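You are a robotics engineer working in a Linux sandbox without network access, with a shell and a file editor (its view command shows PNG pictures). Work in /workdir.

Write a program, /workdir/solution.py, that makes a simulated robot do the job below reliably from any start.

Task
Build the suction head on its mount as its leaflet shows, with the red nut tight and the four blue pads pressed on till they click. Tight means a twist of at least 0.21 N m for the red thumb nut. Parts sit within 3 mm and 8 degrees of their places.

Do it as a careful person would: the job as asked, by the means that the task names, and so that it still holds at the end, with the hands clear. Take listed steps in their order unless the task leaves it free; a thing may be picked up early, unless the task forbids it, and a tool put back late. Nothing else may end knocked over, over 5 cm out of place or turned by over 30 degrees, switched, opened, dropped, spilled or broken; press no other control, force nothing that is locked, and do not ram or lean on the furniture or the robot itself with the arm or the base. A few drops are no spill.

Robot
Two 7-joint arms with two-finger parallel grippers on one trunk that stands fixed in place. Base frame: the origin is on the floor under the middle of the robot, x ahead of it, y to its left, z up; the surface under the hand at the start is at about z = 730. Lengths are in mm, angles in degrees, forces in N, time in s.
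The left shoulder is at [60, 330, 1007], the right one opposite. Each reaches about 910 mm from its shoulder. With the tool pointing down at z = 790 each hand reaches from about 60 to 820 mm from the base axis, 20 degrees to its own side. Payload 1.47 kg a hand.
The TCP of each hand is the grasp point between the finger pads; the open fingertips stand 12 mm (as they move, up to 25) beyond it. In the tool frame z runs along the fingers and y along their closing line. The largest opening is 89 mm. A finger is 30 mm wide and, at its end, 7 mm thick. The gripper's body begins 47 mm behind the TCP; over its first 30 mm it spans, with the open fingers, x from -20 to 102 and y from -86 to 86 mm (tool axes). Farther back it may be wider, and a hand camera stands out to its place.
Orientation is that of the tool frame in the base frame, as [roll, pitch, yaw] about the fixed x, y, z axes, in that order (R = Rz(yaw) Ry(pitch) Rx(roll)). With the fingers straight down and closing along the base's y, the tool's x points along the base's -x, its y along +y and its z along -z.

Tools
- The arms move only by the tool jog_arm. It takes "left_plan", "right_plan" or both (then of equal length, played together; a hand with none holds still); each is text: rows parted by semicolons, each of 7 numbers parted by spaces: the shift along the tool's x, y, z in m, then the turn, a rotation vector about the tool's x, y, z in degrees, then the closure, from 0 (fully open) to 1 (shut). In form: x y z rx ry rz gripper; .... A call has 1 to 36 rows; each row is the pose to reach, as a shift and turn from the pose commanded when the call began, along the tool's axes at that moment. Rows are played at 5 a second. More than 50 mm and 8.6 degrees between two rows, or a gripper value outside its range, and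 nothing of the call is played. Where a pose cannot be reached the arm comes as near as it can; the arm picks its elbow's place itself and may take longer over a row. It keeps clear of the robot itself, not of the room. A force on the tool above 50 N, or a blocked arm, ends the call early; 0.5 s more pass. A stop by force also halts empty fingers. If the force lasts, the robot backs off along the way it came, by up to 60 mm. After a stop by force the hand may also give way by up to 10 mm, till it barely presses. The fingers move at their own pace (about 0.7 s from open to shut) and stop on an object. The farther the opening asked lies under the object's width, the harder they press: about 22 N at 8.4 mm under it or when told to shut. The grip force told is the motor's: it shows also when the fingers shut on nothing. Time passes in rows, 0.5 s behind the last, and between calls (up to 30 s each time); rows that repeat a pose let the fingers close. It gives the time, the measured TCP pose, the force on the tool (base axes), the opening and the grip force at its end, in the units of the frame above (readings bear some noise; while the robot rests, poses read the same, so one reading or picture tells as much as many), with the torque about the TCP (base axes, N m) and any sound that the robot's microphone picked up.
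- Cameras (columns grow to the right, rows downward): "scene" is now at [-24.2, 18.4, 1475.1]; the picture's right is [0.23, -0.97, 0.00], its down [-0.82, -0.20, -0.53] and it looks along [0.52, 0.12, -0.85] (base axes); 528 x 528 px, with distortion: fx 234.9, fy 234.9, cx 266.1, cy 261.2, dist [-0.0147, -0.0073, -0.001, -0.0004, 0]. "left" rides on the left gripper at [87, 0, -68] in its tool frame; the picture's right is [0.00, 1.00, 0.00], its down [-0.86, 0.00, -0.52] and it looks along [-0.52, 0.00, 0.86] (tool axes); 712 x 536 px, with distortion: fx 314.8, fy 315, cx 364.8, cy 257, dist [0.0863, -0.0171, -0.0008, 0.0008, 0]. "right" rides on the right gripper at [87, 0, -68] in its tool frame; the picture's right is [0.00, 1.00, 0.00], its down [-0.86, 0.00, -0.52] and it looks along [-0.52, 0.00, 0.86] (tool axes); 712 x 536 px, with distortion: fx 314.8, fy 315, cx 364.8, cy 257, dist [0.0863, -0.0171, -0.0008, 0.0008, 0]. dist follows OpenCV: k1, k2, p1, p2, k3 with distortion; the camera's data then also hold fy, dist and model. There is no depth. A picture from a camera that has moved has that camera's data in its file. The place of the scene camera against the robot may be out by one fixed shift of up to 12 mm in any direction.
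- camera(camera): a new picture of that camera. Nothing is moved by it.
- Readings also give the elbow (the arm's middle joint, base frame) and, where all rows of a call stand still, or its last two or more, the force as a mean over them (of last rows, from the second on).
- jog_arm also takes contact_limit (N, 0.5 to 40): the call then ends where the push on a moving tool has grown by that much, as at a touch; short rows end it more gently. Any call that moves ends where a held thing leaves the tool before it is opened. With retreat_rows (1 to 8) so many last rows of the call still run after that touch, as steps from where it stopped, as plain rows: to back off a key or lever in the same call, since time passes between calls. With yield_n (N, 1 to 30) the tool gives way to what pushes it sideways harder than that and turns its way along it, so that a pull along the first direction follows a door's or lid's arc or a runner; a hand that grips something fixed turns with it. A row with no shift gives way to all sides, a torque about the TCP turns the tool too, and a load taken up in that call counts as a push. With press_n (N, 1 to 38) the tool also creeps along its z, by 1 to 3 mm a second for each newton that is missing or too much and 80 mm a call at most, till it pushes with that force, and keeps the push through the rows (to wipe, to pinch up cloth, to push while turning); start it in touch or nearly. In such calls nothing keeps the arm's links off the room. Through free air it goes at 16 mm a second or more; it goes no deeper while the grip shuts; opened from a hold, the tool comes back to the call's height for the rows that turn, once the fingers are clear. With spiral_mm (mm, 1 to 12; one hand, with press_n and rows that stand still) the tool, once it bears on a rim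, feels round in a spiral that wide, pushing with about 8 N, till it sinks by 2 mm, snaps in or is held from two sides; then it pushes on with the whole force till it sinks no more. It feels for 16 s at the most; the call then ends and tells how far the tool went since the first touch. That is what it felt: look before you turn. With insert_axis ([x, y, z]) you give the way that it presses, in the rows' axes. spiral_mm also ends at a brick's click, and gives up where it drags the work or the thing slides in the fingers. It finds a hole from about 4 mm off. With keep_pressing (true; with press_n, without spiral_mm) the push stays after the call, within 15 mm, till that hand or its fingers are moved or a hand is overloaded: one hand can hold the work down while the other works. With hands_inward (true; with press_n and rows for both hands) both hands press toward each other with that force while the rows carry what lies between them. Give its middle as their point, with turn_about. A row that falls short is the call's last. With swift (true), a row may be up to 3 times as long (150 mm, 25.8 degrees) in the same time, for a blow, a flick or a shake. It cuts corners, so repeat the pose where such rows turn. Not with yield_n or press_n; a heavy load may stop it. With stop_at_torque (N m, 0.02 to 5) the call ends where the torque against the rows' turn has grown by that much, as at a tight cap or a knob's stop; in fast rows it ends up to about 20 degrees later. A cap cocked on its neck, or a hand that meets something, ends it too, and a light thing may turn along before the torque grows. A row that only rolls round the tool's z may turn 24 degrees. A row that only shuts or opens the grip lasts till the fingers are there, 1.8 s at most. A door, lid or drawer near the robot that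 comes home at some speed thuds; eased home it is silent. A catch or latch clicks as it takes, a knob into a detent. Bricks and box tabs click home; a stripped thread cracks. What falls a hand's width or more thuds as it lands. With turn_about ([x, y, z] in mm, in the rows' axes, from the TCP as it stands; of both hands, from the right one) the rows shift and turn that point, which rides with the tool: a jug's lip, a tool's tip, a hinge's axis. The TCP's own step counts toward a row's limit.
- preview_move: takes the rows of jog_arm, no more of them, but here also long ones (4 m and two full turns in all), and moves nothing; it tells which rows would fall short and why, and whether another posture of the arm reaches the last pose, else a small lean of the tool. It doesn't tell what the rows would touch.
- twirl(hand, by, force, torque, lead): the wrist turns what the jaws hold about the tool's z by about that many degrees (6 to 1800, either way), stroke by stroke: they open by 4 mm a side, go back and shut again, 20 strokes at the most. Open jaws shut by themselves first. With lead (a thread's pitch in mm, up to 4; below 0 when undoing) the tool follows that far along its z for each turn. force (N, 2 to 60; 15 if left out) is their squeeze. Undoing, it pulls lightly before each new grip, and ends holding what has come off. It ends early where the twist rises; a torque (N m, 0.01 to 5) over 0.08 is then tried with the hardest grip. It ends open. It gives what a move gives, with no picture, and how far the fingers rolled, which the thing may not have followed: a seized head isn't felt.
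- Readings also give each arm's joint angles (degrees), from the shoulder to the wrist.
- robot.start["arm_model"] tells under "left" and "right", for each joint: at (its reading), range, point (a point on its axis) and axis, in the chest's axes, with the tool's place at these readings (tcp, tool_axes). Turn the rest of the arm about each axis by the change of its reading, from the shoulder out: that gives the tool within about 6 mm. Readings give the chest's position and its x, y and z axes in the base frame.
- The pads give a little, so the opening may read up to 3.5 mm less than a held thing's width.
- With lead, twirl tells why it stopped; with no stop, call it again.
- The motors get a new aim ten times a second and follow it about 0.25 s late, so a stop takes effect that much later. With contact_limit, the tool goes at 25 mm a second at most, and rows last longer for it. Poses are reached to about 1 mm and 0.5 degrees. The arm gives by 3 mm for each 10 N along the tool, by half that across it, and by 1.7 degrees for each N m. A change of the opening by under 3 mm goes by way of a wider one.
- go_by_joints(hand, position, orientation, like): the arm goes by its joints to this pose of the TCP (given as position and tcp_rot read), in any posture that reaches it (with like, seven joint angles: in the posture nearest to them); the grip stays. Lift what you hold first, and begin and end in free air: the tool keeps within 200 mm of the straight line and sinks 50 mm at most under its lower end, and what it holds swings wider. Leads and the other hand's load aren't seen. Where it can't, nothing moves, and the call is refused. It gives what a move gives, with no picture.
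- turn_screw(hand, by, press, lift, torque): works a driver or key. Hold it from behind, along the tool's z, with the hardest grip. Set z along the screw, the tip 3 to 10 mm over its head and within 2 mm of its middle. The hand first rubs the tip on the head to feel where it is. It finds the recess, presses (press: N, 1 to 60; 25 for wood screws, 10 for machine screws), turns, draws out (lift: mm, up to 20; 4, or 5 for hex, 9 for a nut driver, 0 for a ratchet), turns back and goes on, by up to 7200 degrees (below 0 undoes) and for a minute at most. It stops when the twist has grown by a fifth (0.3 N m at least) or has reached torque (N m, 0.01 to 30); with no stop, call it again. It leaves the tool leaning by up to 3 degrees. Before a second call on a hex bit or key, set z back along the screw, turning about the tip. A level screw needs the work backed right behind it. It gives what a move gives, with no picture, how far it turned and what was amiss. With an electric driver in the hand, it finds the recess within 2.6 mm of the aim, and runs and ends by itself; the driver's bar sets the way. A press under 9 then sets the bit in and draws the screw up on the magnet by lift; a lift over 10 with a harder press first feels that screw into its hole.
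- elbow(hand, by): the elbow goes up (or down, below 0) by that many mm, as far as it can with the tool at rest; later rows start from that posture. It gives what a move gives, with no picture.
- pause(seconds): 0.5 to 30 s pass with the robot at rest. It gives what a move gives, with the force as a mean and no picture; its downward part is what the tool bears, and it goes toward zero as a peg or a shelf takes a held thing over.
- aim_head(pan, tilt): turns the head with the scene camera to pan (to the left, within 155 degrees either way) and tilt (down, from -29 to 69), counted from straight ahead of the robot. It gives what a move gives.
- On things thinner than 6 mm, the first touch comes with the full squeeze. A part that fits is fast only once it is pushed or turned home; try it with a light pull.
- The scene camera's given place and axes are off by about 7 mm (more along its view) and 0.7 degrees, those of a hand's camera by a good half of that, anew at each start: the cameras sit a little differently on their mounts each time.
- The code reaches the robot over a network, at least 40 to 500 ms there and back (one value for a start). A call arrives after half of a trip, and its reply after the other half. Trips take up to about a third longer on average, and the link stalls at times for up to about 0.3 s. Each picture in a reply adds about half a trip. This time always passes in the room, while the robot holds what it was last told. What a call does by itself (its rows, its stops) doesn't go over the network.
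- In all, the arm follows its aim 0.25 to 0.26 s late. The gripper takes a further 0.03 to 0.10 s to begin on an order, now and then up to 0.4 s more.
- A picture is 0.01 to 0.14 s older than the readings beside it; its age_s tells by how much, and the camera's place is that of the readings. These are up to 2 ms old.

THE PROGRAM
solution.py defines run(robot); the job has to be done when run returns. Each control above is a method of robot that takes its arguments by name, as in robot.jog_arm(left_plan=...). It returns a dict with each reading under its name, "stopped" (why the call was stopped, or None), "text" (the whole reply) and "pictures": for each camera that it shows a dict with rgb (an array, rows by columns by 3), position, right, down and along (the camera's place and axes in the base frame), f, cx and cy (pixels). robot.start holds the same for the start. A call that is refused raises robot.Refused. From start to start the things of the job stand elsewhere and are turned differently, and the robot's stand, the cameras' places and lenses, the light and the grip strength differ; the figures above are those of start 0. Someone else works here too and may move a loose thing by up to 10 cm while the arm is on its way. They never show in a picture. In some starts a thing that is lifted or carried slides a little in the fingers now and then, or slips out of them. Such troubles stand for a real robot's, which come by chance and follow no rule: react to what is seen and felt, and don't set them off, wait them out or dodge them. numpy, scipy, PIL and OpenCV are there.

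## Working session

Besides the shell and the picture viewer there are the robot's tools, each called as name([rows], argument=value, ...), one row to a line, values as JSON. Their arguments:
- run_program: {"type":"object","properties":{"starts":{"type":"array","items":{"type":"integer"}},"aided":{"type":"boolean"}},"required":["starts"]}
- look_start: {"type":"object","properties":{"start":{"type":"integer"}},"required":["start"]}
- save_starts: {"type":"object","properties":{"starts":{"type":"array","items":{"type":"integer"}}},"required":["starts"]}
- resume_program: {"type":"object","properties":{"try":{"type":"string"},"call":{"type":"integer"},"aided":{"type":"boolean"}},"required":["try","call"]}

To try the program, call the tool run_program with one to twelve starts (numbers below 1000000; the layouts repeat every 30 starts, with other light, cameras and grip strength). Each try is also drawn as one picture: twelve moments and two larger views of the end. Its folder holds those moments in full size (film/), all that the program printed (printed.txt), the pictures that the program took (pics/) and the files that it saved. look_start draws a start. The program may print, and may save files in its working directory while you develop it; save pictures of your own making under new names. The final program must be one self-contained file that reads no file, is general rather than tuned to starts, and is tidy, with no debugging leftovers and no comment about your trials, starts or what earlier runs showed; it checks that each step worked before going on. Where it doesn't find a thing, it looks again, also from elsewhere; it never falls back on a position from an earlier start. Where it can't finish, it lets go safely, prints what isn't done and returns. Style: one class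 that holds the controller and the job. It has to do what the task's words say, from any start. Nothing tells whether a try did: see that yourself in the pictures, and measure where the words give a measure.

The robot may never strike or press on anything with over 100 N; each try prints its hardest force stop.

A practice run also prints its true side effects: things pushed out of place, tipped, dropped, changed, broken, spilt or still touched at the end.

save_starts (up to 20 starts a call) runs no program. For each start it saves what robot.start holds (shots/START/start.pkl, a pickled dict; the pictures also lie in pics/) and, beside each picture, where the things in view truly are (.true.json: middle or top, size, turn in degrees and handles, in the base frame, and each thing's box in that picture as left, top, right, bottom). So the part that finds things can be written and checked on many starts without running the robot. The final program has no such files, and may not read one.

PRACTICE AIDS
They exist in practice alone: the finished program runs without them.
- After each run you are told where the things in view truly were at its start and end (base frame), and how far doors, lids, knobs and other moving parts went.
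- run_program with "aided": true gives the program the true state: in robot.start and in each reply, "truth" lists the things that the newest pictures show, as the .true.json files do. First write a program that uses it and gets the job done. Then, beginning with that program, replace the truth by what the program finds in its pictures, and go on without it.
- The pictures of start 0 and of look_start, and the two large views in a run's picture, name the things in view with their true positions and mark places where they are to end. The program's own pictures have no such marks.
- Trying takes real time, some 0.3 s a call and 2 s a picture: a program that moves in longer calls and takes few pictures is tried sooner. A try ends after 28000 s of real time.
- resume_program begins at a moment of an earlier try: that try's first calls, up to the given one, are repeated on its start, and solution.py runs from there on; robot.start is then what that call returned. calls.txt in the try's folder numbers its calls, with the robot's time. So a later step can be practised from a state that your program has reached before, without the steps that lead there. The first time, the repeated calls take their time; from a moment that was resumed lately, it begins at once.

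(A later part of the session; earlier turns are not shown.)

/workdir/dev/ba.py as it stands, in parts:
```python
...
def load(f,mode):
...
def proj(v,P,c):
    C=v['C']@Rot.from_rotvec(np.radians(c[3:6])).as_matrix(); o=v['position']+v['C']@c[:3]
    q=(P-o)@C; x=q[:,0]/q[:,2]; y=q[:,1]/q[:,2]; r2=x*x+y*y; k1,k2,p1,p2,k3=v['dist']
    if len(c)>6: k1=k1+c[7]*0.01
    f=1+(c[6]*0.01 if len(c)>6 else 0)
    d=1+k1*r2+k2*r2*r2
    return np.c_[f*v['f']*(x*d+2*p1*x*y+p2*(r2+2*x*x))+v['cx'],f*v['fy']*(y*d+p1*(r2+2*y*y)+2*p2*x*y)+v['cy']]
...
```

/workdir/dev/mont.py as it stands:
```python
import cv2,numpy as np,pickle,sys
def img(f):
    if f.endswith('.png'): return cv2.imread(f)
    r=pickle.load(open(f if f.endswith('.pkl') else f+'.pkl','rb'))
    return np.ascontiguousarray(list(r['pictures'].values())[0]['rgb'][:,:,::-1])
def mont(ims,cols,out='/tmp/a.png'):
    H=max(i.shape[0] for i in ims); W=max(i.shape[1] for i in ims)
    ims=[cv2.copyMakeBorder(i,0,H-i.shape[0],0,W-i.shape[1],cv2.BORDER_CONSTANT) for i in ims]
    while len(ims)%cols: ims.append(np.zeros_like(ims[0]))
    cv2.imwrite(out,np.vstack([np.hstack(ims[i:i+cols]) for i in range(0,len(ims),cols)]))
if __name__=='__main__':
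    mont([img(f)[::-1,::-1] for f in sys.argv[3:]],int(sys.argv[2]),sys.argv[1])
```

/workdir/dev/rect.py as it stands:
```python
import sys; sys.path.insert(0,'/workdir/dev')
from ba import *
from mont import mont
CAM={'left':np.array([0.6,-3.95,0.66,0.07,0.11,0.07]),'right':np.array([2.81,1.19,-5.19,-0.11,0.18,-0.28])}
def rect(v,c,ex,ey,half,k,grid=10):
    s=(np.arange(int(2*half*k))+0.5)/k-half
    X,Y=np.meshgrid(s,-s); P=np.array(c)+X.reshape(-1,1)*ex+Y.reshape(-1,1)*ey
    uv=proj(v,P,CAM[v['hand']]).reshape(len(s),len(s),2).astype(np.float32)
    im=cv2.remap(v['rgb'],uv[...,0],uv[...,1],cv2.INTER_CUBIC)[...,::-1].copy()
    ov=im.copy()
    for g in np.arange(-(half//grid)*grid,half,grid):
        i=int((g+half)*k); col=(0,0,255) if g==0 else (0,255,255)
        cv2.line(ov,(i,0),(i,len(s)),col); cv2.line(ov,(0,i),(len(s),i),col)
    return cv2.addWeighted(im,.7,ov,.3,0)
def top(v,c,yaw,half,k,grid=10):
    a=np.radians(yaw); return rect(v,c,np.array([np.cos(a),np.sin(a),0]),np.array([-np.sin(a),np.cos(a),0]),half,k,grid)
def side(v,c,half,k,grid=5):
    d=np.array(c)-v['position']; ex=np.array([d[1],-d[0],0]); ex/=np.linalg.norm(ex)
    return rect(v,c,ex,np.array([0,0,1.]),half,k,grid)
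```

```bash
cd /workdir; cat > /tmp/s.py <<'E'
import sys; sys.path.insert(0,'dev')
from rect import *
import glob
ims=[]
objs={'pad':((419,63,745),25),'pad2':((403,241,745),25),'nut':((414,182,740),25),'filter':((430,331,745),31.25),'coupling':((557,247,770),50),'mount':((495.1,128.1,740),62.5)}
V=[]
for f in sorted(glob.glob('runs/00[56]_start0/*.pkl')):
    try: V.append(load(f,'hyb'))
    except KeyError: pass
for k,(c,half) in objs.items():
    best=[]
    for v in V:
        d=np.array(c)-v['position']; q=d@v['C']
        if q[2]<50: continue
        uv=proj(v,np.array([c],float),CAM[v['hand']])[0]
        if not(60<uv[0]<650 and 50<uv[1]<300): continue
        el=np.degrees(np.arctan2(-d[2],np.hypot(d[0],d[1]))); best.append((np.linalg.norm(d)*(1+el/30),el,np.linalg.norm(d),v['name'],v))
    best.sort(key=lambda b:b[0])
    print(k,[(round(b[1]),round(b[2]),b[3][5:]) for b in best[:3]])
    ims.append(side(best[0][4],c,half,250/half))
mont(ims,3)
E
python3 /tmp/s.py
```

```text
pad [(58, 206, '006_start0/left5.pkl'), (54, 232, '006_start0/right7.pkl'), (67, 205, '006_start0/left7.pkl')]
pad2 [(68, 134, '005_start0/n0.pkl'), (52, 221, '006_start0/right4.pkl'), (45, 267, '006_start0/left7.pkl')]
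nut [(67, 141, '005_start0/n0.pkl'), (63, 202, '006_start0/right4.pkl'), (54, 240, '006_start0/left7.pkl')]
filter [(44, 143, '005_start0/c3.pkl'), (34, 340, '006_start0/left7.pkl'), (43, 306, '006_start0/left2.pkl')]
coupling [(24, 182, '005_start0/c2.pkl'), (54, 183, '006_start0/right5.pkl'), (50, 192, '006_start0/left4.pkl')]
mount [(34, 190, '005_start0/c2.pkl'), (32, 201, '005_start0/c3.pkl'), (67, 139, '005_start0/m1.pkl')]
```

View /tmp/a.png

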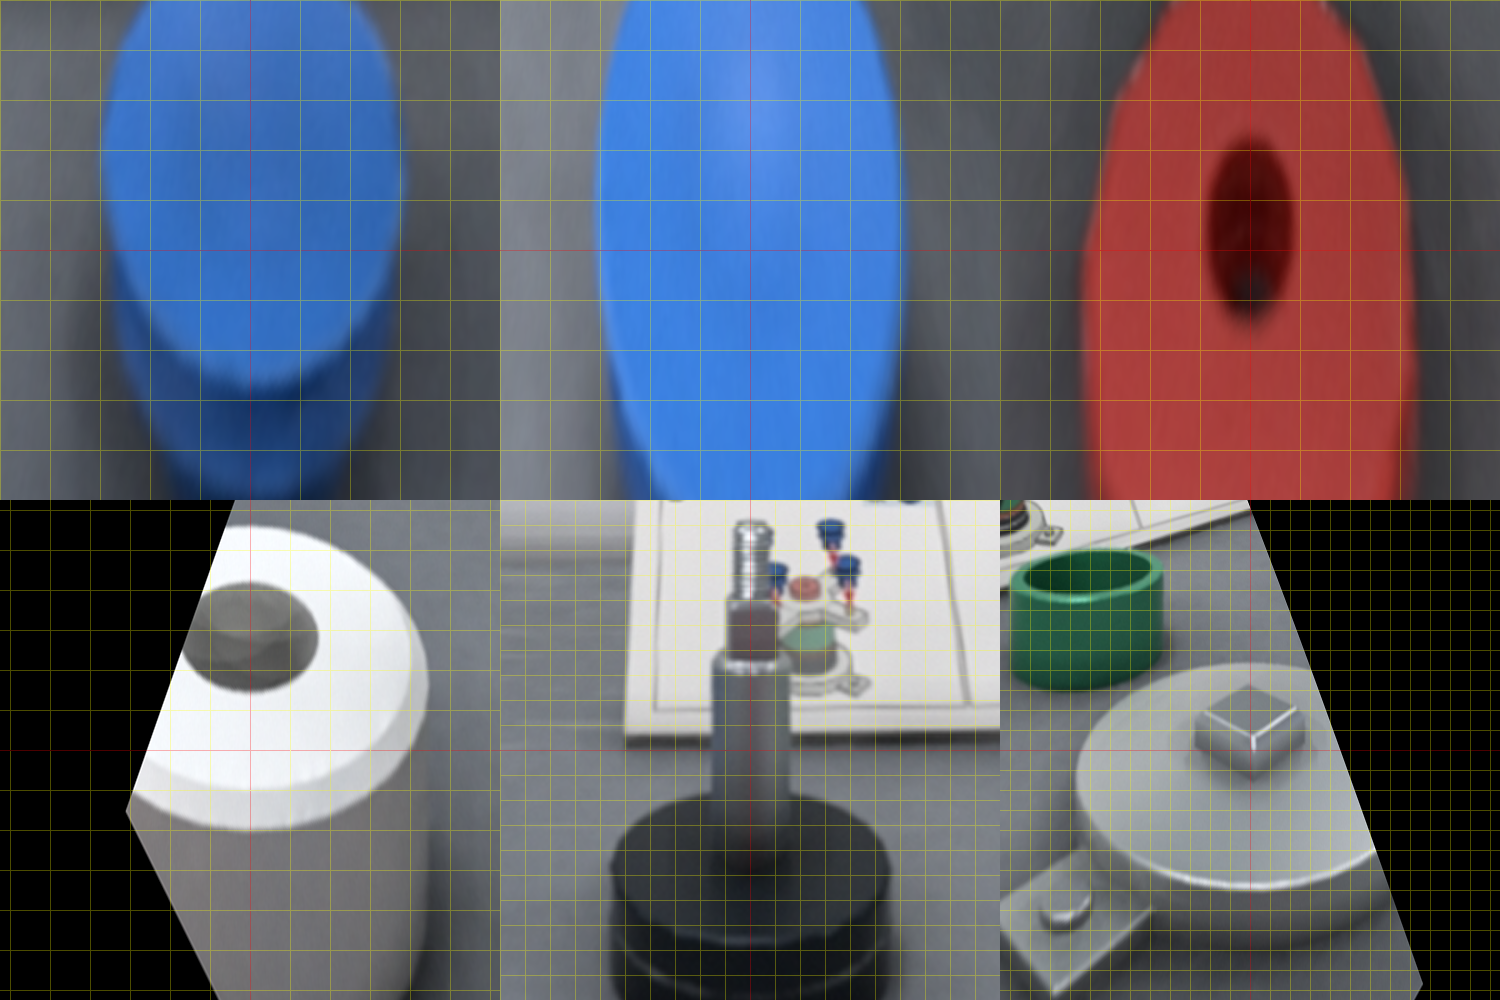

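```bash
mkdir -p /workdir/dev/src; cd /workdir; cat > dev/src/a_head.py <<'E'
"""Builds the suction head on its mount.

Order of the leaflet: coupling, seal, filter, sleeve, seal, cross, red nut, four pads.
Everything is found with the hand cameras, by fitting the parts' outlines to the pictures.
Lengths are in mm, angles in degrees, places in the base frame.
"""
from types import SimpleNamespace as Record

import cv2
import numpy as np
from scipy.spatial.transform import Rotation

HANDS = ("left", "right")
SHOULDERS = {"left": np.array([60.0, 330.0, 1007.0]), "right": np.array([60.0, -330.0, 1007.0])}
UP = np.array([0.0, 0.0, 1.0])
TABLE = 730.0

# Outer profiles (radius, height over the underside) of the round bodies.
PROFILES = {
    "mount": [(42.0, 0), (42.0, 11.3), (41.3, 12)],
    "coupling": [(28, 0), (28, 19.4), (27.4, 20)],
    "seal": [(27, 0), (27, 5)],
    "filter": [(22, 0), (22, 27.5), (19.7, 30)],
    "sleeve": [(27, 0), (27, 30)],
    "cross": [(27, 0), (27, 12)],
    "nut": [(15.7, 0), (15.7, 13.5), (14.3, 15)],
    "pad": [(9.2, 0), (9.2, 11), (14, 15), (9, 19), (15, 26.5), (15, 27)],
    "nipple": [(3.7, 12), (3.7, 21), (2.7, 22)],
}
# Hue, hue tolerance and least saturation of the coloured parts.
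TINTS = {"seal": (20, 8, 0.53), "sleeve": (151, 22, 0.32), "nut": (2, 10, 0.3),
         "pad": (215, 14, 0.46), "nipple": (44, 16, 0.3)}
NIPPLES = np.array([[55.0, 0, 0], [0, 55.0, 0], [-55.0, 0, 0], [0, -55.0, 0]])
KIT = {"coupling": 1, "seal": 2, "filter": 1, "sleeve": 1, "cross": 1, "nut": 1, "pad": 4}


def turn(axis, degrees):
    return Rotation.from_euler(axis, degrees, degrees=True).as_matrix()


def wrap(angle, period=360.0):
    return (angle + period / 2) % period - period / 2


def heading(vector):
    return np.degrees(np.arctan2(vector[1], vector[0]))


def tool_axes(yaw, tilt):
    """Tool frame with its camera side toward yaw and its fingers leaning that way by tilt."""
    return turn("z", yaw) @ turn("y", -tilt) @ np.diag([1.0, -1.0, -1.0])


def fingertip(width):
    """How far the fingertips stand beyond the TCP at an opening."""
    return np.sqrt(55.0 ** 2 - (width / 2 - 9.0) ** 2) - 30.0


class Unfinished(Exception):
    """The job cannot be carried on."""


E
cat > dev/src/b_see.py <<'E'
    # ------------------------------------------------------------------ shapes

    @staticmethod
    def lathe(profile, creases=False, count=48):
        """Edge samples of a round body: point, tangent, both faces' normals, crease flag."""
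        def ring(radial, height, shift=0.0):
            a = (np.arange(count) + shift) * 2 * np.pi / count
            return np.c_[radial * np.cos(a), radial * np.sin(a), np.full(count, height)]
        corners = np.array([(0, profile[0][1]), *profile, (0, profile[-1][1])], float)
        steps = np.diff(corners, axis=0)
        lengths = np.linalg.norm(steps, axis=1)
        steps /= lengths[:, None]
        rows = []
        for i, (radius, height) in enumerate(profile):
            (r0, z0), (r1, z1) = steps[i], steps[i + 1]
            crease = np.full(count, creases and i == len(profile) - 1)
            rows.append(np.c_[ring(radius, height), ring(1, 0, count / 4), ring(z0, -r0), ring(z1, -r1), crease])
            for along in np.arange(2.0, lengths[i + 1] - 1, 2.5) if i + 1 < len(profile) else ():
                rows.append(np.c_[ring(radius + along * r1, height + along * z1), ring(r1, z1),
                                  ring(z1, -r1, -0.5), ring(z1, -r1, 0.5), np.zeros(count)])
        return np.vstack(rows)

    @staticmethod
    def lugs(yaws, inner, outer, half, height):
        """Edge samples round the tops of straight arms that stand out from a hub."""
        side = np.arange(inner + 2, outer - 1, 3.0)
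        rows = [[x, s * half, height, 1, 0, 0, 0, s, 0, 0, 0, 1, 1] for x in side for s in (-1, 1)]
        rows += [[outer, y, height, 0, 1, 0, 1, 0, 0, 0, 0, 1, 1] for y in np.linspace(2 - half, half - 2, 7)]
        rows = np.array(rows, float)
        return np.vstack([np.c_[(rows[:, :12].reshape(-1, 3) @ turn("z", yaw).T).reshape(-1, 12), rows[:, 12]]
                          for yaw in yaws])

    def make_shapes(self):
        shapes = {kind: self.lathe(profile, kind in ("mount", "coupling")) for kind, profile in PROFILES.items()}
        shapes["mount"] = np.vstack([shapes["mount"], self.lugs((0, 180), 42, 60, 11, 4)])
        hub = self.lathe(PROFILES["cross"], True)
        hub = hub[(hub[:, 2] == 12) & (np.abs(hub[:, :2]).min(axis=1) > 13)]
        shapes["cross"] = np.vstack([hub, self.lugs((0, 90, 180, 270), 26, 67, 10.8, 12)])
        nipple = self.lathe(PROFILES["nipple"], count=24)
        shapes["nipple"] = np.vstack([nipple + np.r_[place, np.zeros(10)] for place in NIPPLES])
        return shapes

    # ------------------------------------------------------------------ pictures

    def make_view(self, hand, picture, readings):
        """A picture with the pose of the tool that took it."""
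        given = np.array([picture["right"], picture["down"], picture["along"]]).T
        image = cv2.GaussianBlur(np.asarray(picture["rgb"], np.float32), (0, 0), 0.7)
        return Record(hand=hand, image=image, hsv=cv2.cvtColor(image / 255, cv2.COLOR_RGB2HSV),
                      tcp=np.array(readings[hand + "_position"], float),
                      tool=Rotation.from_matrix(given @ self.cameras[hand].given.T).as_matrix(),
                      width=readings[hand + "_grip_width"], dist=np.array(picture["dist"], float),
                      lens=np.array([[picture["f"], 0, picture["cx"]], [0, picture["fy"], picture["cy"]], [0, 0, 1]]))

    def eye(self, view):
        """Place and axes of the camera of a view, with the calibration applied."""
        camera = self.cameras[view.hand]
        axes = view.tool @ camera.given
        place = view.tcp + view.tool @ camera.place + axes @ camera.error[:3]
        return place, axes @ Rotation.from_rotvec(camera.error[3:]).as_matrix()

    def project(self, view, points):
        place, axes = self.eye(view)
        local = (points - place) @ axes
        x, y = np.clip(local[:, :2] / np.maximum(local[:, 2:], 1.0), -1.6, 1.6).T
        k1, k2, p1, p2, k3 = view.dist
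        r2 = x * x + y * y
        gain = 1 + r2 * (k1 + r2 * (k2 + r2 * k3))
        bent = np.c_[x * gain + 2 * p1 * x * y + p2 * (r2 + 2 * x * x), y * gain + 2 * p2 * x * y + p1 * (r2 + 2 * y * y)]
        return bent * np.diag(view.lens)[:2] + view.lens[:2, 2]

    def on_plane(self, view, pixel, height):
        """Where the ray through a pixel meets a level plane, or None."""
        place, axes = self.eye(view)
        ray = axes @ np.r_[cv2.undistortPoints(np.array([[pixel]], float), view.lens, view.dist).ravel(), 1]
        return place + ray * (height - place[2]) / ray[2] if ray[2] < -0.3 else None

    def visible(self, view, points, margin=6):
        """Which points lie in the picture and are not hidden by the gripper."""
        pixels = self.project(view, points)
        seen = np.all((pixels > margin) & (pixels < np.array(view.image.shape[1::-1]) - margin), axis=1)
        start = (self.eye(view)[0] - view.tcp) @ view.tool
        ends = (points - view.tcp) @ view.tool
        for x in (17.0, 0.0, -17.0):
            share = (start[0] - x) / np.maximum(start[0] - ends[:, 0], 1e-6)
            _, y, z = (start + (ends - start) * share[:, None]).T
            back, beside = fingertip(view.width) + 1.5 - z, np.abs(y) - view.width / 2
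            finger = (back > 0) & (beside > -0.5) & (beside < 11 + 0.5 * back)
            seen &= ~((share < 1) & (finger | (z < -38)))
        return seen

    @staticmethod
    def tinted(kind, hsv):
        hue, tolerance, saturation = TINTS[kind]
        return (np.abs(wrap(hsv[..., 0] - hue)) < tolerance) & (hsv[..., 1] > saturation) & (hsv[..., 2] > 0.06)

    def from_above(self, view, centre, half, scale=1.5):
        """The picture redrawn as a map of the level plane through centre: colours, validity, places."""
        ticks = np.arange(-half, half + 0.1, scale)
        places = centre + np.dstack([*np.meshgrid(ticks, ticks, indexing="ij"), np.zeros((len(ticks),) * 2)])
        pixels = self.project(view, places.reshape(-1, 3)).reshape(len(ticks), -1, 2).astype(np.float32)
        valid = self.visible(view, places.reshape(-1, 3)).reshape(len(ticks), -1)
        return cv2.remap(view.image, pixels, None, cv2.INTER_LINEAR, borderMode=cv2.BORDER_REPLICATE), valid, places

    # ------------------------------------------------------------------ fitting outlines

    def outline(self, view, part):
        """The part's edge samples that the view should show: places, pixels and outward normals."""
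        shape = self.shapes[part.kind]
        points = shape[:, :3] @ part.axes.T + part.place
        tangents, first, second = (shape[:, i:i + 3] @ part.axes.T for i in (3, 6, 9))
        toward = self.eye(view)[0] - points
        front, other = (first * toward).sum(axis=1) > 0, (second * toward).sum(axis=1) > 0
        keep = (front != other) | (front & other & (shape[:, 12] > 0))
        points, tangents, outward = points[keep], tangents[keep], (first + second)[keep]
        pixels = self.project(view, points)
        normals = (self.project(view, points + 0.2 * tangents) - pixels)[:, ::-1] * [1, -1]
        normals /= np.linalg.norm(normals, axis=1, keepdims=True) + 1e-9
        normals *= np.sign(((self.project(view, points + 0.2 * outward) - pixels) * normals).sum(axis=1))[:, None]
        keep = self.visible(view, points)
        share = keep.mean()
        if part.kind == "pad":
            ring = np.c_[np.cos(np.arange(24) * np.pi / 12), np.sin(np.arange(24) * np.pi / 12), np.zeros(24)]
            rings = [self.project(view, (ring * r + UP * z) @ part.axes.T + part.place) for r, z in PROFILES["pad"]]
            for pair in zip(rings, rings[1:]):
                hull = cv2.convexHull(np.vstack(pair).astype(np.float32))
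                keep &= np.array([cv2.pointPolygonTest(hull, tuple(p), False) < 0 for p in pixels + normals])
        return points[keep], pixels[keep], normals[keep], share

    def find_edges(self, view, kind, pixels, normals, reach):
        """Offsets along the normals to the likeliest edges, and which of them are real."""
        offsets = np.arange(-reach - 3, reach + 3.1, 0.5)
        lines = (pixels[:, None] + offsets[None, :, None] * normals[:, None]).astype(np.float32)
        colours = np.clip(cv2.remap(view.image, lines, None, cv2.INTER_CUBIC, borderMode=cv2.BORDER_REPLICATE), 0, 255)
        slope = np.linalg.norm(colours[:, 6:-4] - colours[:, 4:-6], axis=2)
        offsets = offsets[5:-5]
        if kind in TINTS:
            inside = self.tinted(kind, cv2.cvtColor(colours / 255, cv2.COLOR_RGB2HSV))
            fitting = (inside[:, :-10] | inside[:, 2:-8]) & ~inside[:, 10:]
        elif kind == "filter":
            fitting = colours[:, :-10].min(axis=2) > colours[:, 10:].min(axis=2) + 10
        else:
            fitting = np.ones(slope.shape, bool)
        before, peak, after = slope[:, :-2], slope[:, 1:-1], slope[:, 2:]
        merit = np.sqrt(peak) * np.exp(-0.5 * (offsets[1:-1] / reach) ** 2)
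        merit *= (peak >= before) & (peak > after) & (peak > 5) & fitting[:, 1:-1]
        best = (np.arange(len(pixels)), merit.argmax(axis=1))
        fine = 0.25 * (before - after)[best] / np.minimum((before - 2 * peak + after)[best], -1e-6)
        return offsets[1:-1][best[1]] + fine, merit[best] > 0

    def fit(self, parts, views, spreads, reaches=(8, 6, 4, 3, 2, 2), frame=np.eye(3), calibrate=None):
        """Moves the parts' outlines onto the edges in the views, and with them one camera if asked.

        spreads tells how far each part may stray: three shifts and three turns along the axes of frame.
        Each part gets a score: the share of its outline that was found.
        """
        size = 6 * len(parts)
        stray = np.r_[np.ravel(spreads), 4, 4, 4, 0.5, 0.5, 0.5] * np.tile([1, 1, 1, *[np.pi / 180] * 3], len(parts) + 1)
        gone = np.r_[np.zeros(size), self.cameras[calibrate].error if calibrate else np.zeros(6)]
        for reach in reaches:
            normal, pull = np.diag(stray ** -2.0), -gone / stray ** 2
            for i, part in enumerate(parts):
                hits = total = part.shown = 0
                for view in views:
                    points, pixels, normals, share = self.outline(view, part)
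                    if share < 0.4 or len(points) < 12:
                        continue
                    errors, real = self.find_edges(view, part.kind, pixels, normals, reach)
                    hits, total = hits + np.sum(real & (np.abs(errors) < 1)), total + len(points)
                    part.shown = max(part.shown, share)
                    place, axes = self.eye(view)
                    local = (points - place) @ axes
                    sense = np.c_[normals, -(normals * local[:, :2]).sum(axis=1) / local[:, 2]] * view.lens[0, 0] / local[:, 2:]
                    rows = np.zeros((len(points), size + 6))
                    rows[:, 6 * i:6 * i + 6] = np.c_[sense @ axes.T @ frame, np.cross(points - part.place, sense @ axes.T) @ frame]
                    if calibrate:
                        rows[:, size:] = np.c_[-sense, -np.cross(local, sense)]
                    weights = real / (1 + (errors / max(0.4, reach / 5)) ** 2)
                    normal += rows.T @ (rows * weights[:, None])
                    pull += rows.T @ (weights * errors)
                part.score = hits / max(total, 1)
            step = np.linalg.solve(normal, pull)
            gone += step
            for part, change in zip(parts, step.reshape(-1, 6)):
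                part.place = part.place + frame @ change[:3]
                part.axes = Rotation.from_rotvec(frame @ change[3:]).as_matrix() @ part.axes
            if calibrate:
                self.cameras[calibrate].error = gone[size:].copy()

E
cat > dev/offline.py <<'E'
import sys,pickle,glob,importlib.util,numpy as np,cv2
sys.path.insert(0,'/workdir/dev')
from mont import mont
np.set_printoptions(precision=2,suppress=True,linewidth=190)
src=open('/workdir/dev/src/a_head.py').read()+'class Builder:\n'+''.join(open(f).read() for f in sorted(glob.glob('/workdir/dev/src/[b-c]_*.py')))
exec(compile(src,'src','exec'))
class Off(Builder):
    def __init__(s,err=None):
        s.shapes=s.make_shapes(); s.leaflet=None; s.parts=[]; s.mount=None; s.built=[]
        s.cameras={h:Record(given=Rotation.from_euler('xyz',[-31.13,0,90],degrees=True).as_matrix(),place=np.array([86.6,0,-67.3]),error=np.zeros(6)) for h in HANDS}
        if err:
            for h,e in err.items(): s.cameras[h].error=np.r_[e[:3],np.radians(e[3:])]
    def load(s,f):
        r=pickle.load(open(f,'rb')); h=list(r['pictures'])[0]
        v=s.make_view(h,r['pictures'][h],r['last']); v.name=f; v.truth=r.get('truth'); return v
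    def draw(s,v,parts,half=None,k=3):
        im=np.ascontiguousarray(v.image[...,::-1].astype(np.uint8))
        o=np.zeros(2)
        if half:
            p=parts[0]; c=s.project(v,(p.place+p.axes[:,2]*PROFILES[p.kind][-1][1]/2)[None])[0].round(); o=c-half
            im=cv2.getRectSubPix(im,(2*half+1,2*half+1),tuple(c))
        im=cv2.resize(im,None,fx=k,fy=k,interpolation=cv2.INTER_CUBIC)
        for p in parts:
            P,uv,n,_=s.outline(v,p)
            if len(P)==0: continue
            e,ok=s.find_edges(v,p.kind,uv,n,2)
            for q,a,b in zip(uv,e,ok): cv2.circle(im,tuple(((q-o+.5)*k*16).astype(int).tolist()),20,(0,255,0) if b and abs(a)<1 else (255,0,255),-1,cv2.LINE_AA,4)
        return im[::-1,::-1]
CAM0={'left':[0.6,-3.95,0.66,0.07,0.11,0.07],'right':[2.81,1.19,-5.19,-0.11,0.18,-0.28]}
def part(kind,place,yaw=0): return Record(kind=kind,place=np.array(place,float),axes=turn('z',yaw))
E
cat > /tmp/s.py <<'E'
import sys; sys.path.insert(0,'/workdir/dev')
from offline import *
b=Off(CAM0)
V=[]
for f in sorted(glob.glob('runs/00[56]_start0/*.pkl')):
    try: V.append(b.load(f))
    except KeyError: pass
P=[part('mount',(495.1,128.1,730),90),part('coupling',(557,247,730)),part('seal',(317,221,746)),part('filter',(430,331,730)),part('sleeve',(587,113,730)),part('cross',(531,-53,730),167),part('nipple',(531,-53,730),167),part('nut',(414,182,730)),part('pad',(419,63,730)),part('pad',(403,241,730))]
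ims=[]
for p in P:
    b.fit([p],V,[(3,3,2,.01,.01,5)])
    print(p.kind,p.place,round(heading(p.axes[:,0]),1),round(p.score,2))
    vs=sorted([v for v in V if b.outline(v,p)[3]>.9],key=lambda v:np.linalg.norm(b.eye(v)[0]-p.place))
    for v in vs[:2]:
        d=np.linalg.norm(b.eye(v)[0]-p.place); r={'mount':65,'cross':75,'nipple':75}.get(p.kind,PROFILES[p.kind][-1][0]*1.5+4); half=int(r*330/d); ims.append(cv2.resize(b.draw(v,[p],half,4),(320,320),interpolation=cv2.INTER_AREA))
mont(ims,5)
E
python3 /tmp/s.py
```

```text
mount [495.04 128.05 729.47] 90.0 0.66
coupling [556.84 246.82 729.55] -2.2 0.76
seal [316.64 221.29 745.17] -4.1 0.51
filter [430.34 331.56 729.59] -3.8 0.4
sleeve [586.97 112.44 729.3 ] -0.6 0.67
cross [531.33 -53.39 729.01] 166.8 0.79
nipple [531.7  -54.14 728.22] 166.8 0.61
nut [413.48 182.22 730.46] 0.3 0.55
pad [418.99  63.11 729.67] -2.0 0.83
pad [403.67 241.1  729.89] -6.0 0.83
```

View /tmp/a.png

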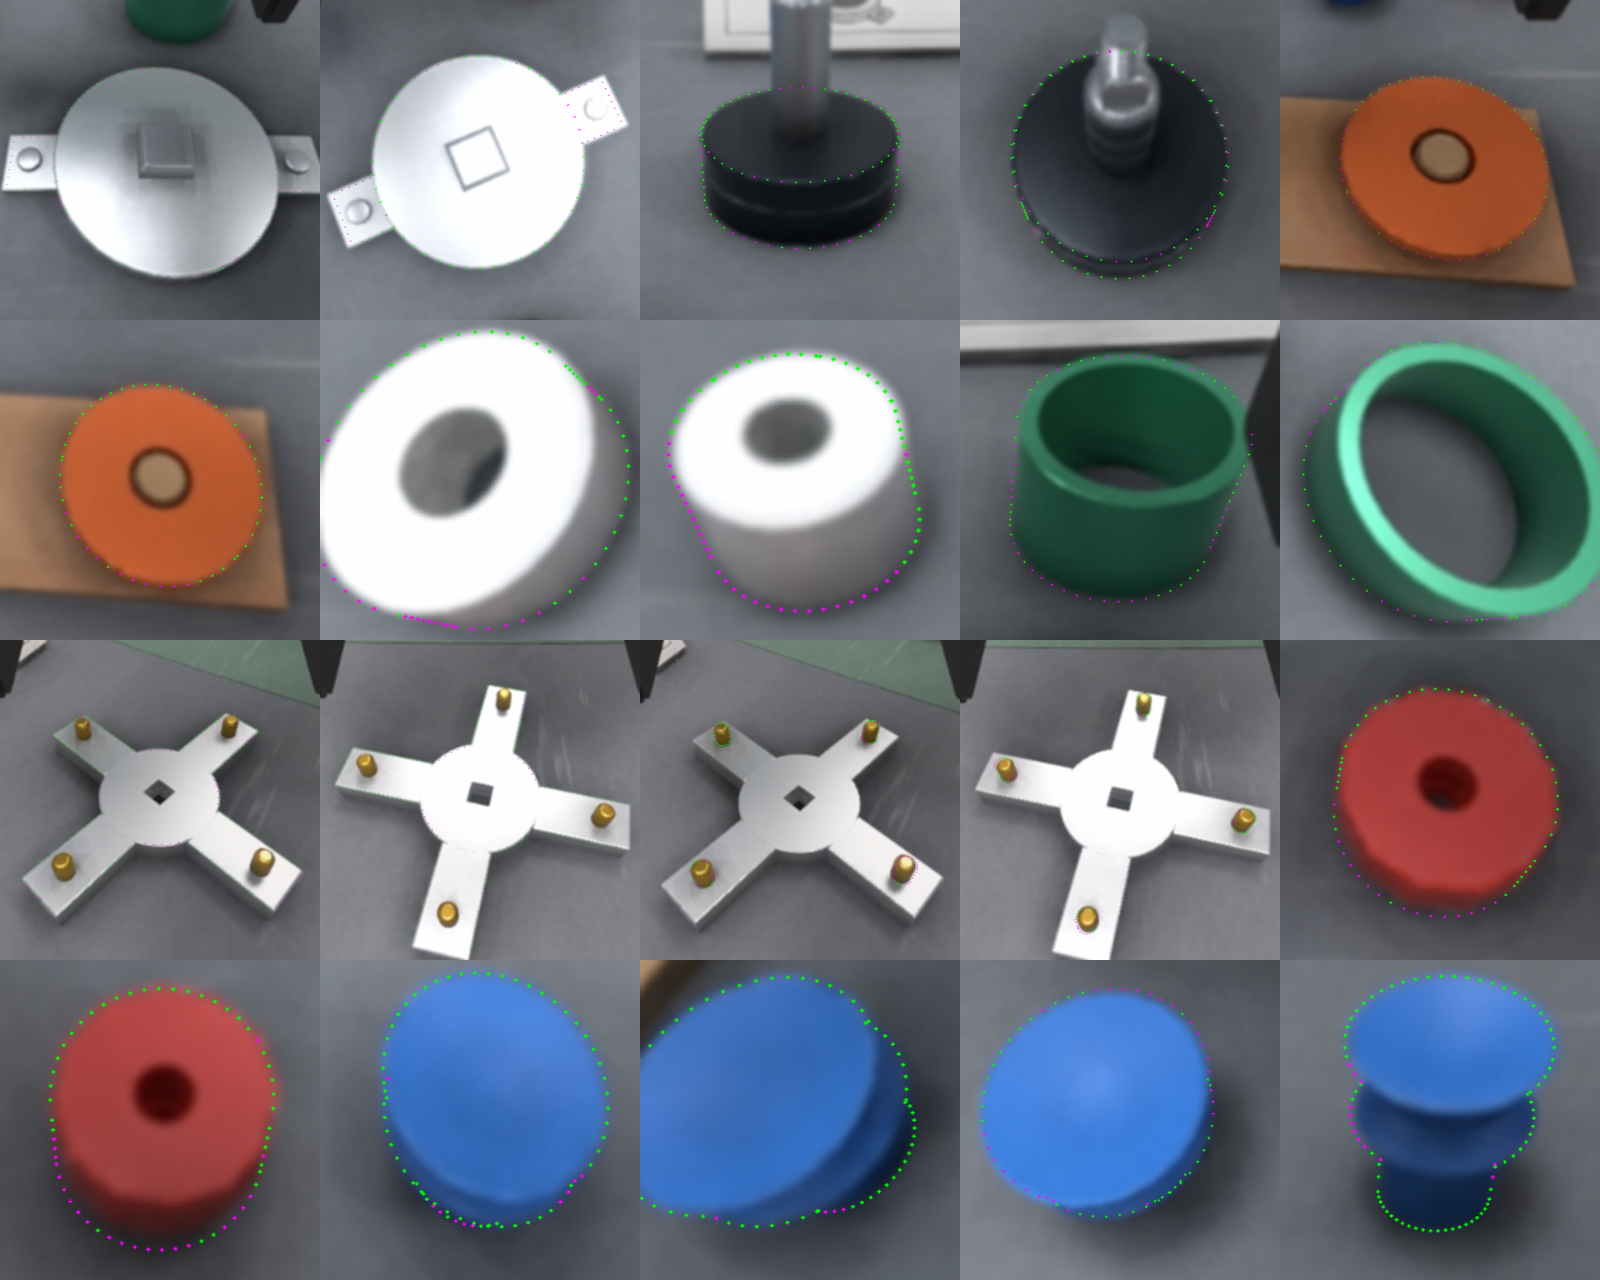

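```bash
cd /workdir; cat > /tmp/prof.py <<'E'
import sys; sys.path.insert(0,'/workdir/dev')
from offline import *
from scipy.optimize import least_squares
b=Off(CAM0)
V=[]
for f in sorted(glob.glob('runs/00[56]_start0/*.pkl')):
    try: V.append(b.load(f))
    except KeyError: pass
P=[part('mount',(495.1,128.1,730),90),part('coupling',(557,247,730)),part('seal',(316.6,221.3,746)),part('filter',(430.3,331.5,730)),part('sleeve',(587,112.5,730)),part('cross',(531.3,-53.4,730),166.8),part('nipple',(531.3,-53.4,730),166.8),part('nut',(413.5,182.2,730)),part('pad',(419,63.1,730)),part('pad',(403.6,241.1,730))]
for p in P:
    rows=[]
    for v in V:
        pts,uv,n,share=b.outline(v,p)
        if share<.5 or len(pts)<10: continue
        e,ok=b.find_edges(v,p.kind,uv,n,3)
        place,axes=b.eye(v); local=(pts-place)@axes
        sense=(np.c_[n,-(n*local[:,:2]).sum(1)/local[:,2]]*v.lens[0,0]/local[:,2:])@axes.T@p.axes
        q=(pts-p.place)@p.axes
        if p.kind=='nipple': q=q-NIPPLES[np.argmin(np.linalg.norm(q[:,None]-NIPPLES,axis=2),1)]
        r=np.hypot(q[:,0],q[:,1]); rad=q*[1,1,0]/r[:,None]
        g=[(round(a,1),round(z,1)) for a,z in zip(r,q[:,2])]
        for i in np.where(ok)[0]:
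            k=g[i]; d=rad[i]
            if k not in [tuple(map(float,x)) for x in PROFILES[p.kind]]:
                if p.kind in('mount','cross') and k[1] in (4,12):
                    m=np.abs(q[i,:2]); end=m.max()>(59.9 if p.kind=='mount' else 66.9); k='end' if end else 'side'
                    ax=np.argmax(m) if end else np.argmin(m); d=np.zeros(3); d[ax]=np.sign(q[i,ax])
                else: k='gen%.0f'%k[0]
            rows.append((k,sense[i]@d,sense[i,2],sense[i,0],sense[i,1],e[i]))
    keys=sorted({r[0] for r in rows},key=str); A=np.zeros((len(rows),2*len(keys)+2)); y=np.array([r[5] for r in rows])
    for i,r in enumerate(rows): j=keys.index(r[0]); A[i,2*j:2*j+2]=r[1:3]; A[i,-2:]=r[3:5]
    x=least_squares(lambda x:np.r_[A@x-y,0.3*x],np.zeros(A.shape[1]),loss='cauchy',f_scale=.4).x
    print(p.kind,'xy',x[-2:],'mad %.2f'%np.median(abs(A@x-y)),' | '.join(f"{k if isinstance(k,str) else tuple(map(float,k))} n{sum(r[0]==k for r in rows)} dr {x[2*j]:.2f} dz {x[2*j+1]:.2f}" for j,k in enumerate(keys)))
E
python3 /tmp/prof.py
```

```text
mount xy [-0.05  0.08] mad 0.34 (41.3, 12.0) n1312 dr 0.36 dz -0.78 | (42.0, 0.0) n337 dr -0.89 dz -1.82 | (42.0, 11.3) n870 dr -0.39 dz 0.16 | end n338 dr 1.72 dz 0.37 | gen42 n159 dr -0.50 dz 0.33 | side n534 dr 0.74 dz 0.09
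coupling xy [-0.19 -0.25] mad 0.43 (27.4, 20.0) n1149 dr -0.04 dz -0.49 | (28.0, 0.0) n557 dr 0.03 dz 0.70 | (28.0, 19.4) n500 dr -0.42 dz -0.28 | gen28 n366 dr -0.38 dz 0.18
seal xy [0.06 0.12] mad 0.54 (27.0, 0.0) n87 dr -0.34 dz -0.30 | (27.0, 5.0) n227 dr 0.04 dz -0.88 | gen27 n18 dr -0.02 dz 0.01
filter xy [ 0.05 -0.6 ] mad 0.48 (19.7, 30.0) n108 dr -0.97 dz 0.39 | (22.0, 0.0) n218 dr -0.69 dz 1.65 | (22.0, 27.5) n167 dr -0.40 dz 0.43 | gen21 n16 dr -0.03 dz -0.18 | gen22 n150 dr -0.69 dz -0.82
sleeve xy [-0.16  0.05] mad 0.46 (27.0, 0.0) n510 dr -0.14 dz -0.10 | (27.0, 30.0) n699 dr -0.29 dz -0.73 | gen27 n569 dr -0.59 dz -17.00
cross xy [-0.01 -0.08] mad 0.38 (27.0, 12.0) n356 dr 0.77 dz -0.60 | end n439 dr -0.39 dz -0.89 | side n1770 dr -0.04 dz -0.86
nipple xy [-0.67  0.72] mad 0.79 (2.7, 22.0) n116 dr 0.70 dz -2.78 | (3.7, 12.0) n803 dr -0.14 dz -1.89 | (3.7, 21.0) n657 dr -0.19 dz -2.08 | gen4 n402 dr 0.09 dz 0.60
nut xy [ 0.06 -0.06] mad 0.45 (14.3, 15.0) n36 dr 1.11 dz -0.76 | (15.7, 0.0) n292 dr -0.61 dz 2.82 | (15.7, 13.5) n505 dr -0.35 dz 1.08 | gen16 n199 dr -0.48 dz 0.13
pad xy [0.04 0.06] mad 0.46 (14.0, 15.0) n441 dr -0.16 dz -0.17 | (15.0, 26.5) n171 dr -0.12 dz 0.29 | (15.0, 27.0) n571 dr -0.15 dz -0.24 | (9.2, 0.0) n417 dr -0.14 dz -0.39 | (9.2, 11.0) n1 dr 1.11 dz -0.40 | gen12 n1 dr -0.28 dz -0.33 | gen13 n1 dr -0.60 dz 0.84 | gen9 n30 dr 0.22 dz -0.74
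pad xy [0.07 0.01] mad 0.40 (14.0, 15.0) n341 dr -0.13 dz 0.18 | (15.0, 26.5) n140 dr -0.11 dz 0.39 | (15.0, 27.0) n502 dr -0.14 dz 0.05 | (9.2, 0.0) n328 dr 0.21 dz 0.20 | (9.2, 11.0) n1 dr 2.06 dz -0.36 | gen13 n2 dr -0.10 dz 0.08 | gen9 n24 dr 0.27 dz -0.05
```

```bash
cd /workdir; python3 - <<'E'
import re
s=open('dev/src/a_head.py').read()
a=s.index('PROFILES = {'); b=s.index('# Hue, hue')
s=s[:a]+'''PROFILES = {
    "mount": [(41.7, 0), (41.7, 11.7)],
    "coupling": [(27.7, 0.5), (27.7, 19.6)],
    "seal": [(27, 0), (27, 4.6)],
    "filter": [(21.6, 1), (21.6, 27.8), (19.4, 30)],
    "sleeve": [(26.6, 0), (26.6, 29.8)],
    "cross": [(27.8, 0), (27.8, 11.7)],
    "nut": [(15.4, 2.5), (15.4, 14.6)],
    "pad": [(9.2, 0), (9.2, 11), (13.9, 15), (9, 19), (14.9, 26.6), (14.9, 27)],
    "nipple": [(3.6, 11), (3.6, 20)],
}
'''+s[b:]
open('dev/src/a_head.py','w').write(s)
s=open('dev/src/b_see.py').read()
s=s.replace('''shapes["mount"] = np.vstack([shapes["mount"], self.lugs((0, 180), 42, 60, 11, 4)])
        hub = self.lathe(PROFILES["cross"], True)
        hub = hub[(hub[:, 2] == 12) & (np.abs(hub[:, :2]).min(axis=1) > 13)]
        shapes["cross"] = np.vstack([hub, self.lugs((0, 90, 180, 270), 26, 67, 10.8, 12)])''','''disc, hub = (self.lathe(PROFILES[kind], True, 72) for kind in ("mount", "cross"))
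        shapes["mount"] = np.vstack([disc[disc[:, 12] > 0], self.lugs((0, 180), 42, 62, 12, 4)])
        hub = hub[(hub[:, 12] > 0) & (np.abs(hub[:, :2]).min(axis=1) > 13)]
        shapes["cross"] = np.vstack([hub, self.lugs((0, 90, 180, 270), 26, 66.8, 10.8, 11.7)])''').replace('kind in ("mount", "coupling")) for kind','kind == "coupling") for kind')
open('dev/src/b_see.py','w').write(s)
s=open('/tmp/prof.py').read()
s=s.replace("for p in P:\n    rows=[]","""import copy
for h in HANDS:
    Q=copy.deepcopy([p for p in P if p.kind!='nipple']); b.fit(Q,[v for v in V if v.hand==h and '006' in v.name],[(3,3,.15,.01,.01,5)]*len(Q),(3,2,2,2),calibrate=h)
    e=b.cameras[h].error; print(h,e[:3],np.degrees(e[3:]),*[f'{q.kind}{q.place} {q.score:.2f}' for q in Q])
for p in P:
    rows=[]""").replace("k[1] in (4,12)","k[1] in (4,11.7)").replace("(59.9 if p.kind=='mount' else 66.9)","(61.9 if p.kind=='mount' else 66.7)")
s=s.replace("rows.append((k,","if p.kind=='nipple': k='R'; d=((pts[i]-p.place)@p.axes)*[1,1,0]/55\n            rows.append((k,")
open('/tmp/prof.py','w').write(s)
E
python3 /tmp/prof.py
```

```text
left [ 0.58 -3.77  0.54] [ 0.11  0.13 -0.09] mount[495.05 128.06 729.96] 0.96 coupling[556.71 246.86 729.89] 0.83 seal[316.47 221.39 745.94] 0.61 filter[430.1  331.3  730.03] 0.67 sleeve[587.02 112.61 729.96] 0.79 cross[531.42 -53.2  729.94] 0.95 nut[413.32 182.25 730.1 ] 0.74 pad[419.06  63.07 730.06] 0.93 pad[403.48 241.13 730.06] 0.96
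right [ 2.93  1.29 -6.39] [-0.13  0.13 -0.17] mount[495.04 128.1  729.96] 0.94 coupling[556.72 246.98 729.94] 0.81 seal[316.42 221.21 745.99] 0.57 filter[429.77 331.19 729.93] 0.63 sleeve[587.09 112.66 729.95] 0.84 cross[531.43 -53.2  729.83] 0.97 nut[413.19 182.31 729.96] 0.71 pad[419.12  62.93 730.06] 0.95 pad[403.37 241.04 729.99] 0.92
mount xy [-0.04  0.07] mad 0.22 (41.7, 11.7) n1963 dr 0.02 dz -0.23 | end n379 dr -0.19 dz 0.61 | side n647 dr -0.27 dz 0.28
coupling xy [-0.27 -0.07] mad 0.34 (27.7, 0.5) n580 dr 0.30 dz 0.17 | (27.7, 19.6) n1174 dr -0.22 dz -0.11 | gen28 n375 dr -0.05 dz 0.60
seal xy [-0.1  -0.03] mad 0.25 (27.0, 0.0) n101 dr -0.42 dz -0.16 | (27.0, 4.6) n230 dr -0.17 dz 0.17 | gen27 n18 dr -0.30 dz -0.18
filter xy [-0.35 -0.71] mad 0.30 (19.4, 30.0) n101 dr -0.38 dz 0.30 | (21.6, 1.0) n231 dr -0.11 dz 0.97 | (21.6, 27.8) n196 dr 0.22 dz -0.33 | gen20 n15 dr 0.17 dz -0.10 | gen22 n161 dr -0.15 dz -9.04
sleeve xy [0.01 0.12] mad 0.32 (26.6, 0.0) n521 dr 0.33 dz 0.27 | (26.6, 29.8) n700 dr 0.08 dz -0.19 | gen27 n578 dr -0.13 dz -12.51
cross xy [-0.07 -0.16] mad 0.23 (27.8, 11.7) n518 dr 0.10 dz -0.09 | end n456 dr 0.00 dz -0.27 | side n1821 dr -0.01 dz -0.31
nipple xy [-0.13 -0.04] mad 0.32 R n2009 dr -0.93 dz 0.61
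nut xy [-0.02  0.02] mad 0.31 (15.4, 14.6) n542 dr 0.06 dz 0.12 | (15.4, 2.5) n384 dr -0.15 dz 2.30 | gen15 n163 dr -0.07 dz 0.97
pad xy [ 0.09 -0.08] mad 0.25 (13.9, 15.0) n435 dr -0.01 dz 0.31 | (14.9, 26.6) n170 dr 0.05 dz 0.41 | (14.9, 27.0) n574 dr -0.03 dz 0.15 | (9.2, 0.0) n431 dr 0.06 dz 0.28 | (9.2, 11.0) n2 dr 0.31 dz -0.15 | gen11 n1 dr -0.64 dz 0.88 | gen12 n2 dr -0.78 dz 0.94 | gen13 n1 dr -0.57 dz 0.74 | gen9 n29 dr -0.01 dz -0.13
pad xy [-0.16 -0.07] mad 0.23 (13.9, 15.0) n355 dr -0.06 dz 0.24 | (14.9, 26.6) n140 dr 0.02 dz 0.62 | (14.9, 27.0) n502 dr -0.02 dz 0.16 | (9.2, 0.0) n346 dr 0.16 dz 0.28 | (9.2, 11.0) n2 dr 1.20 dz -0.45 | gen13 n2 dr -0.38 dz 0.29 | gen9 n27 dr 0.25 dz 0.00
```

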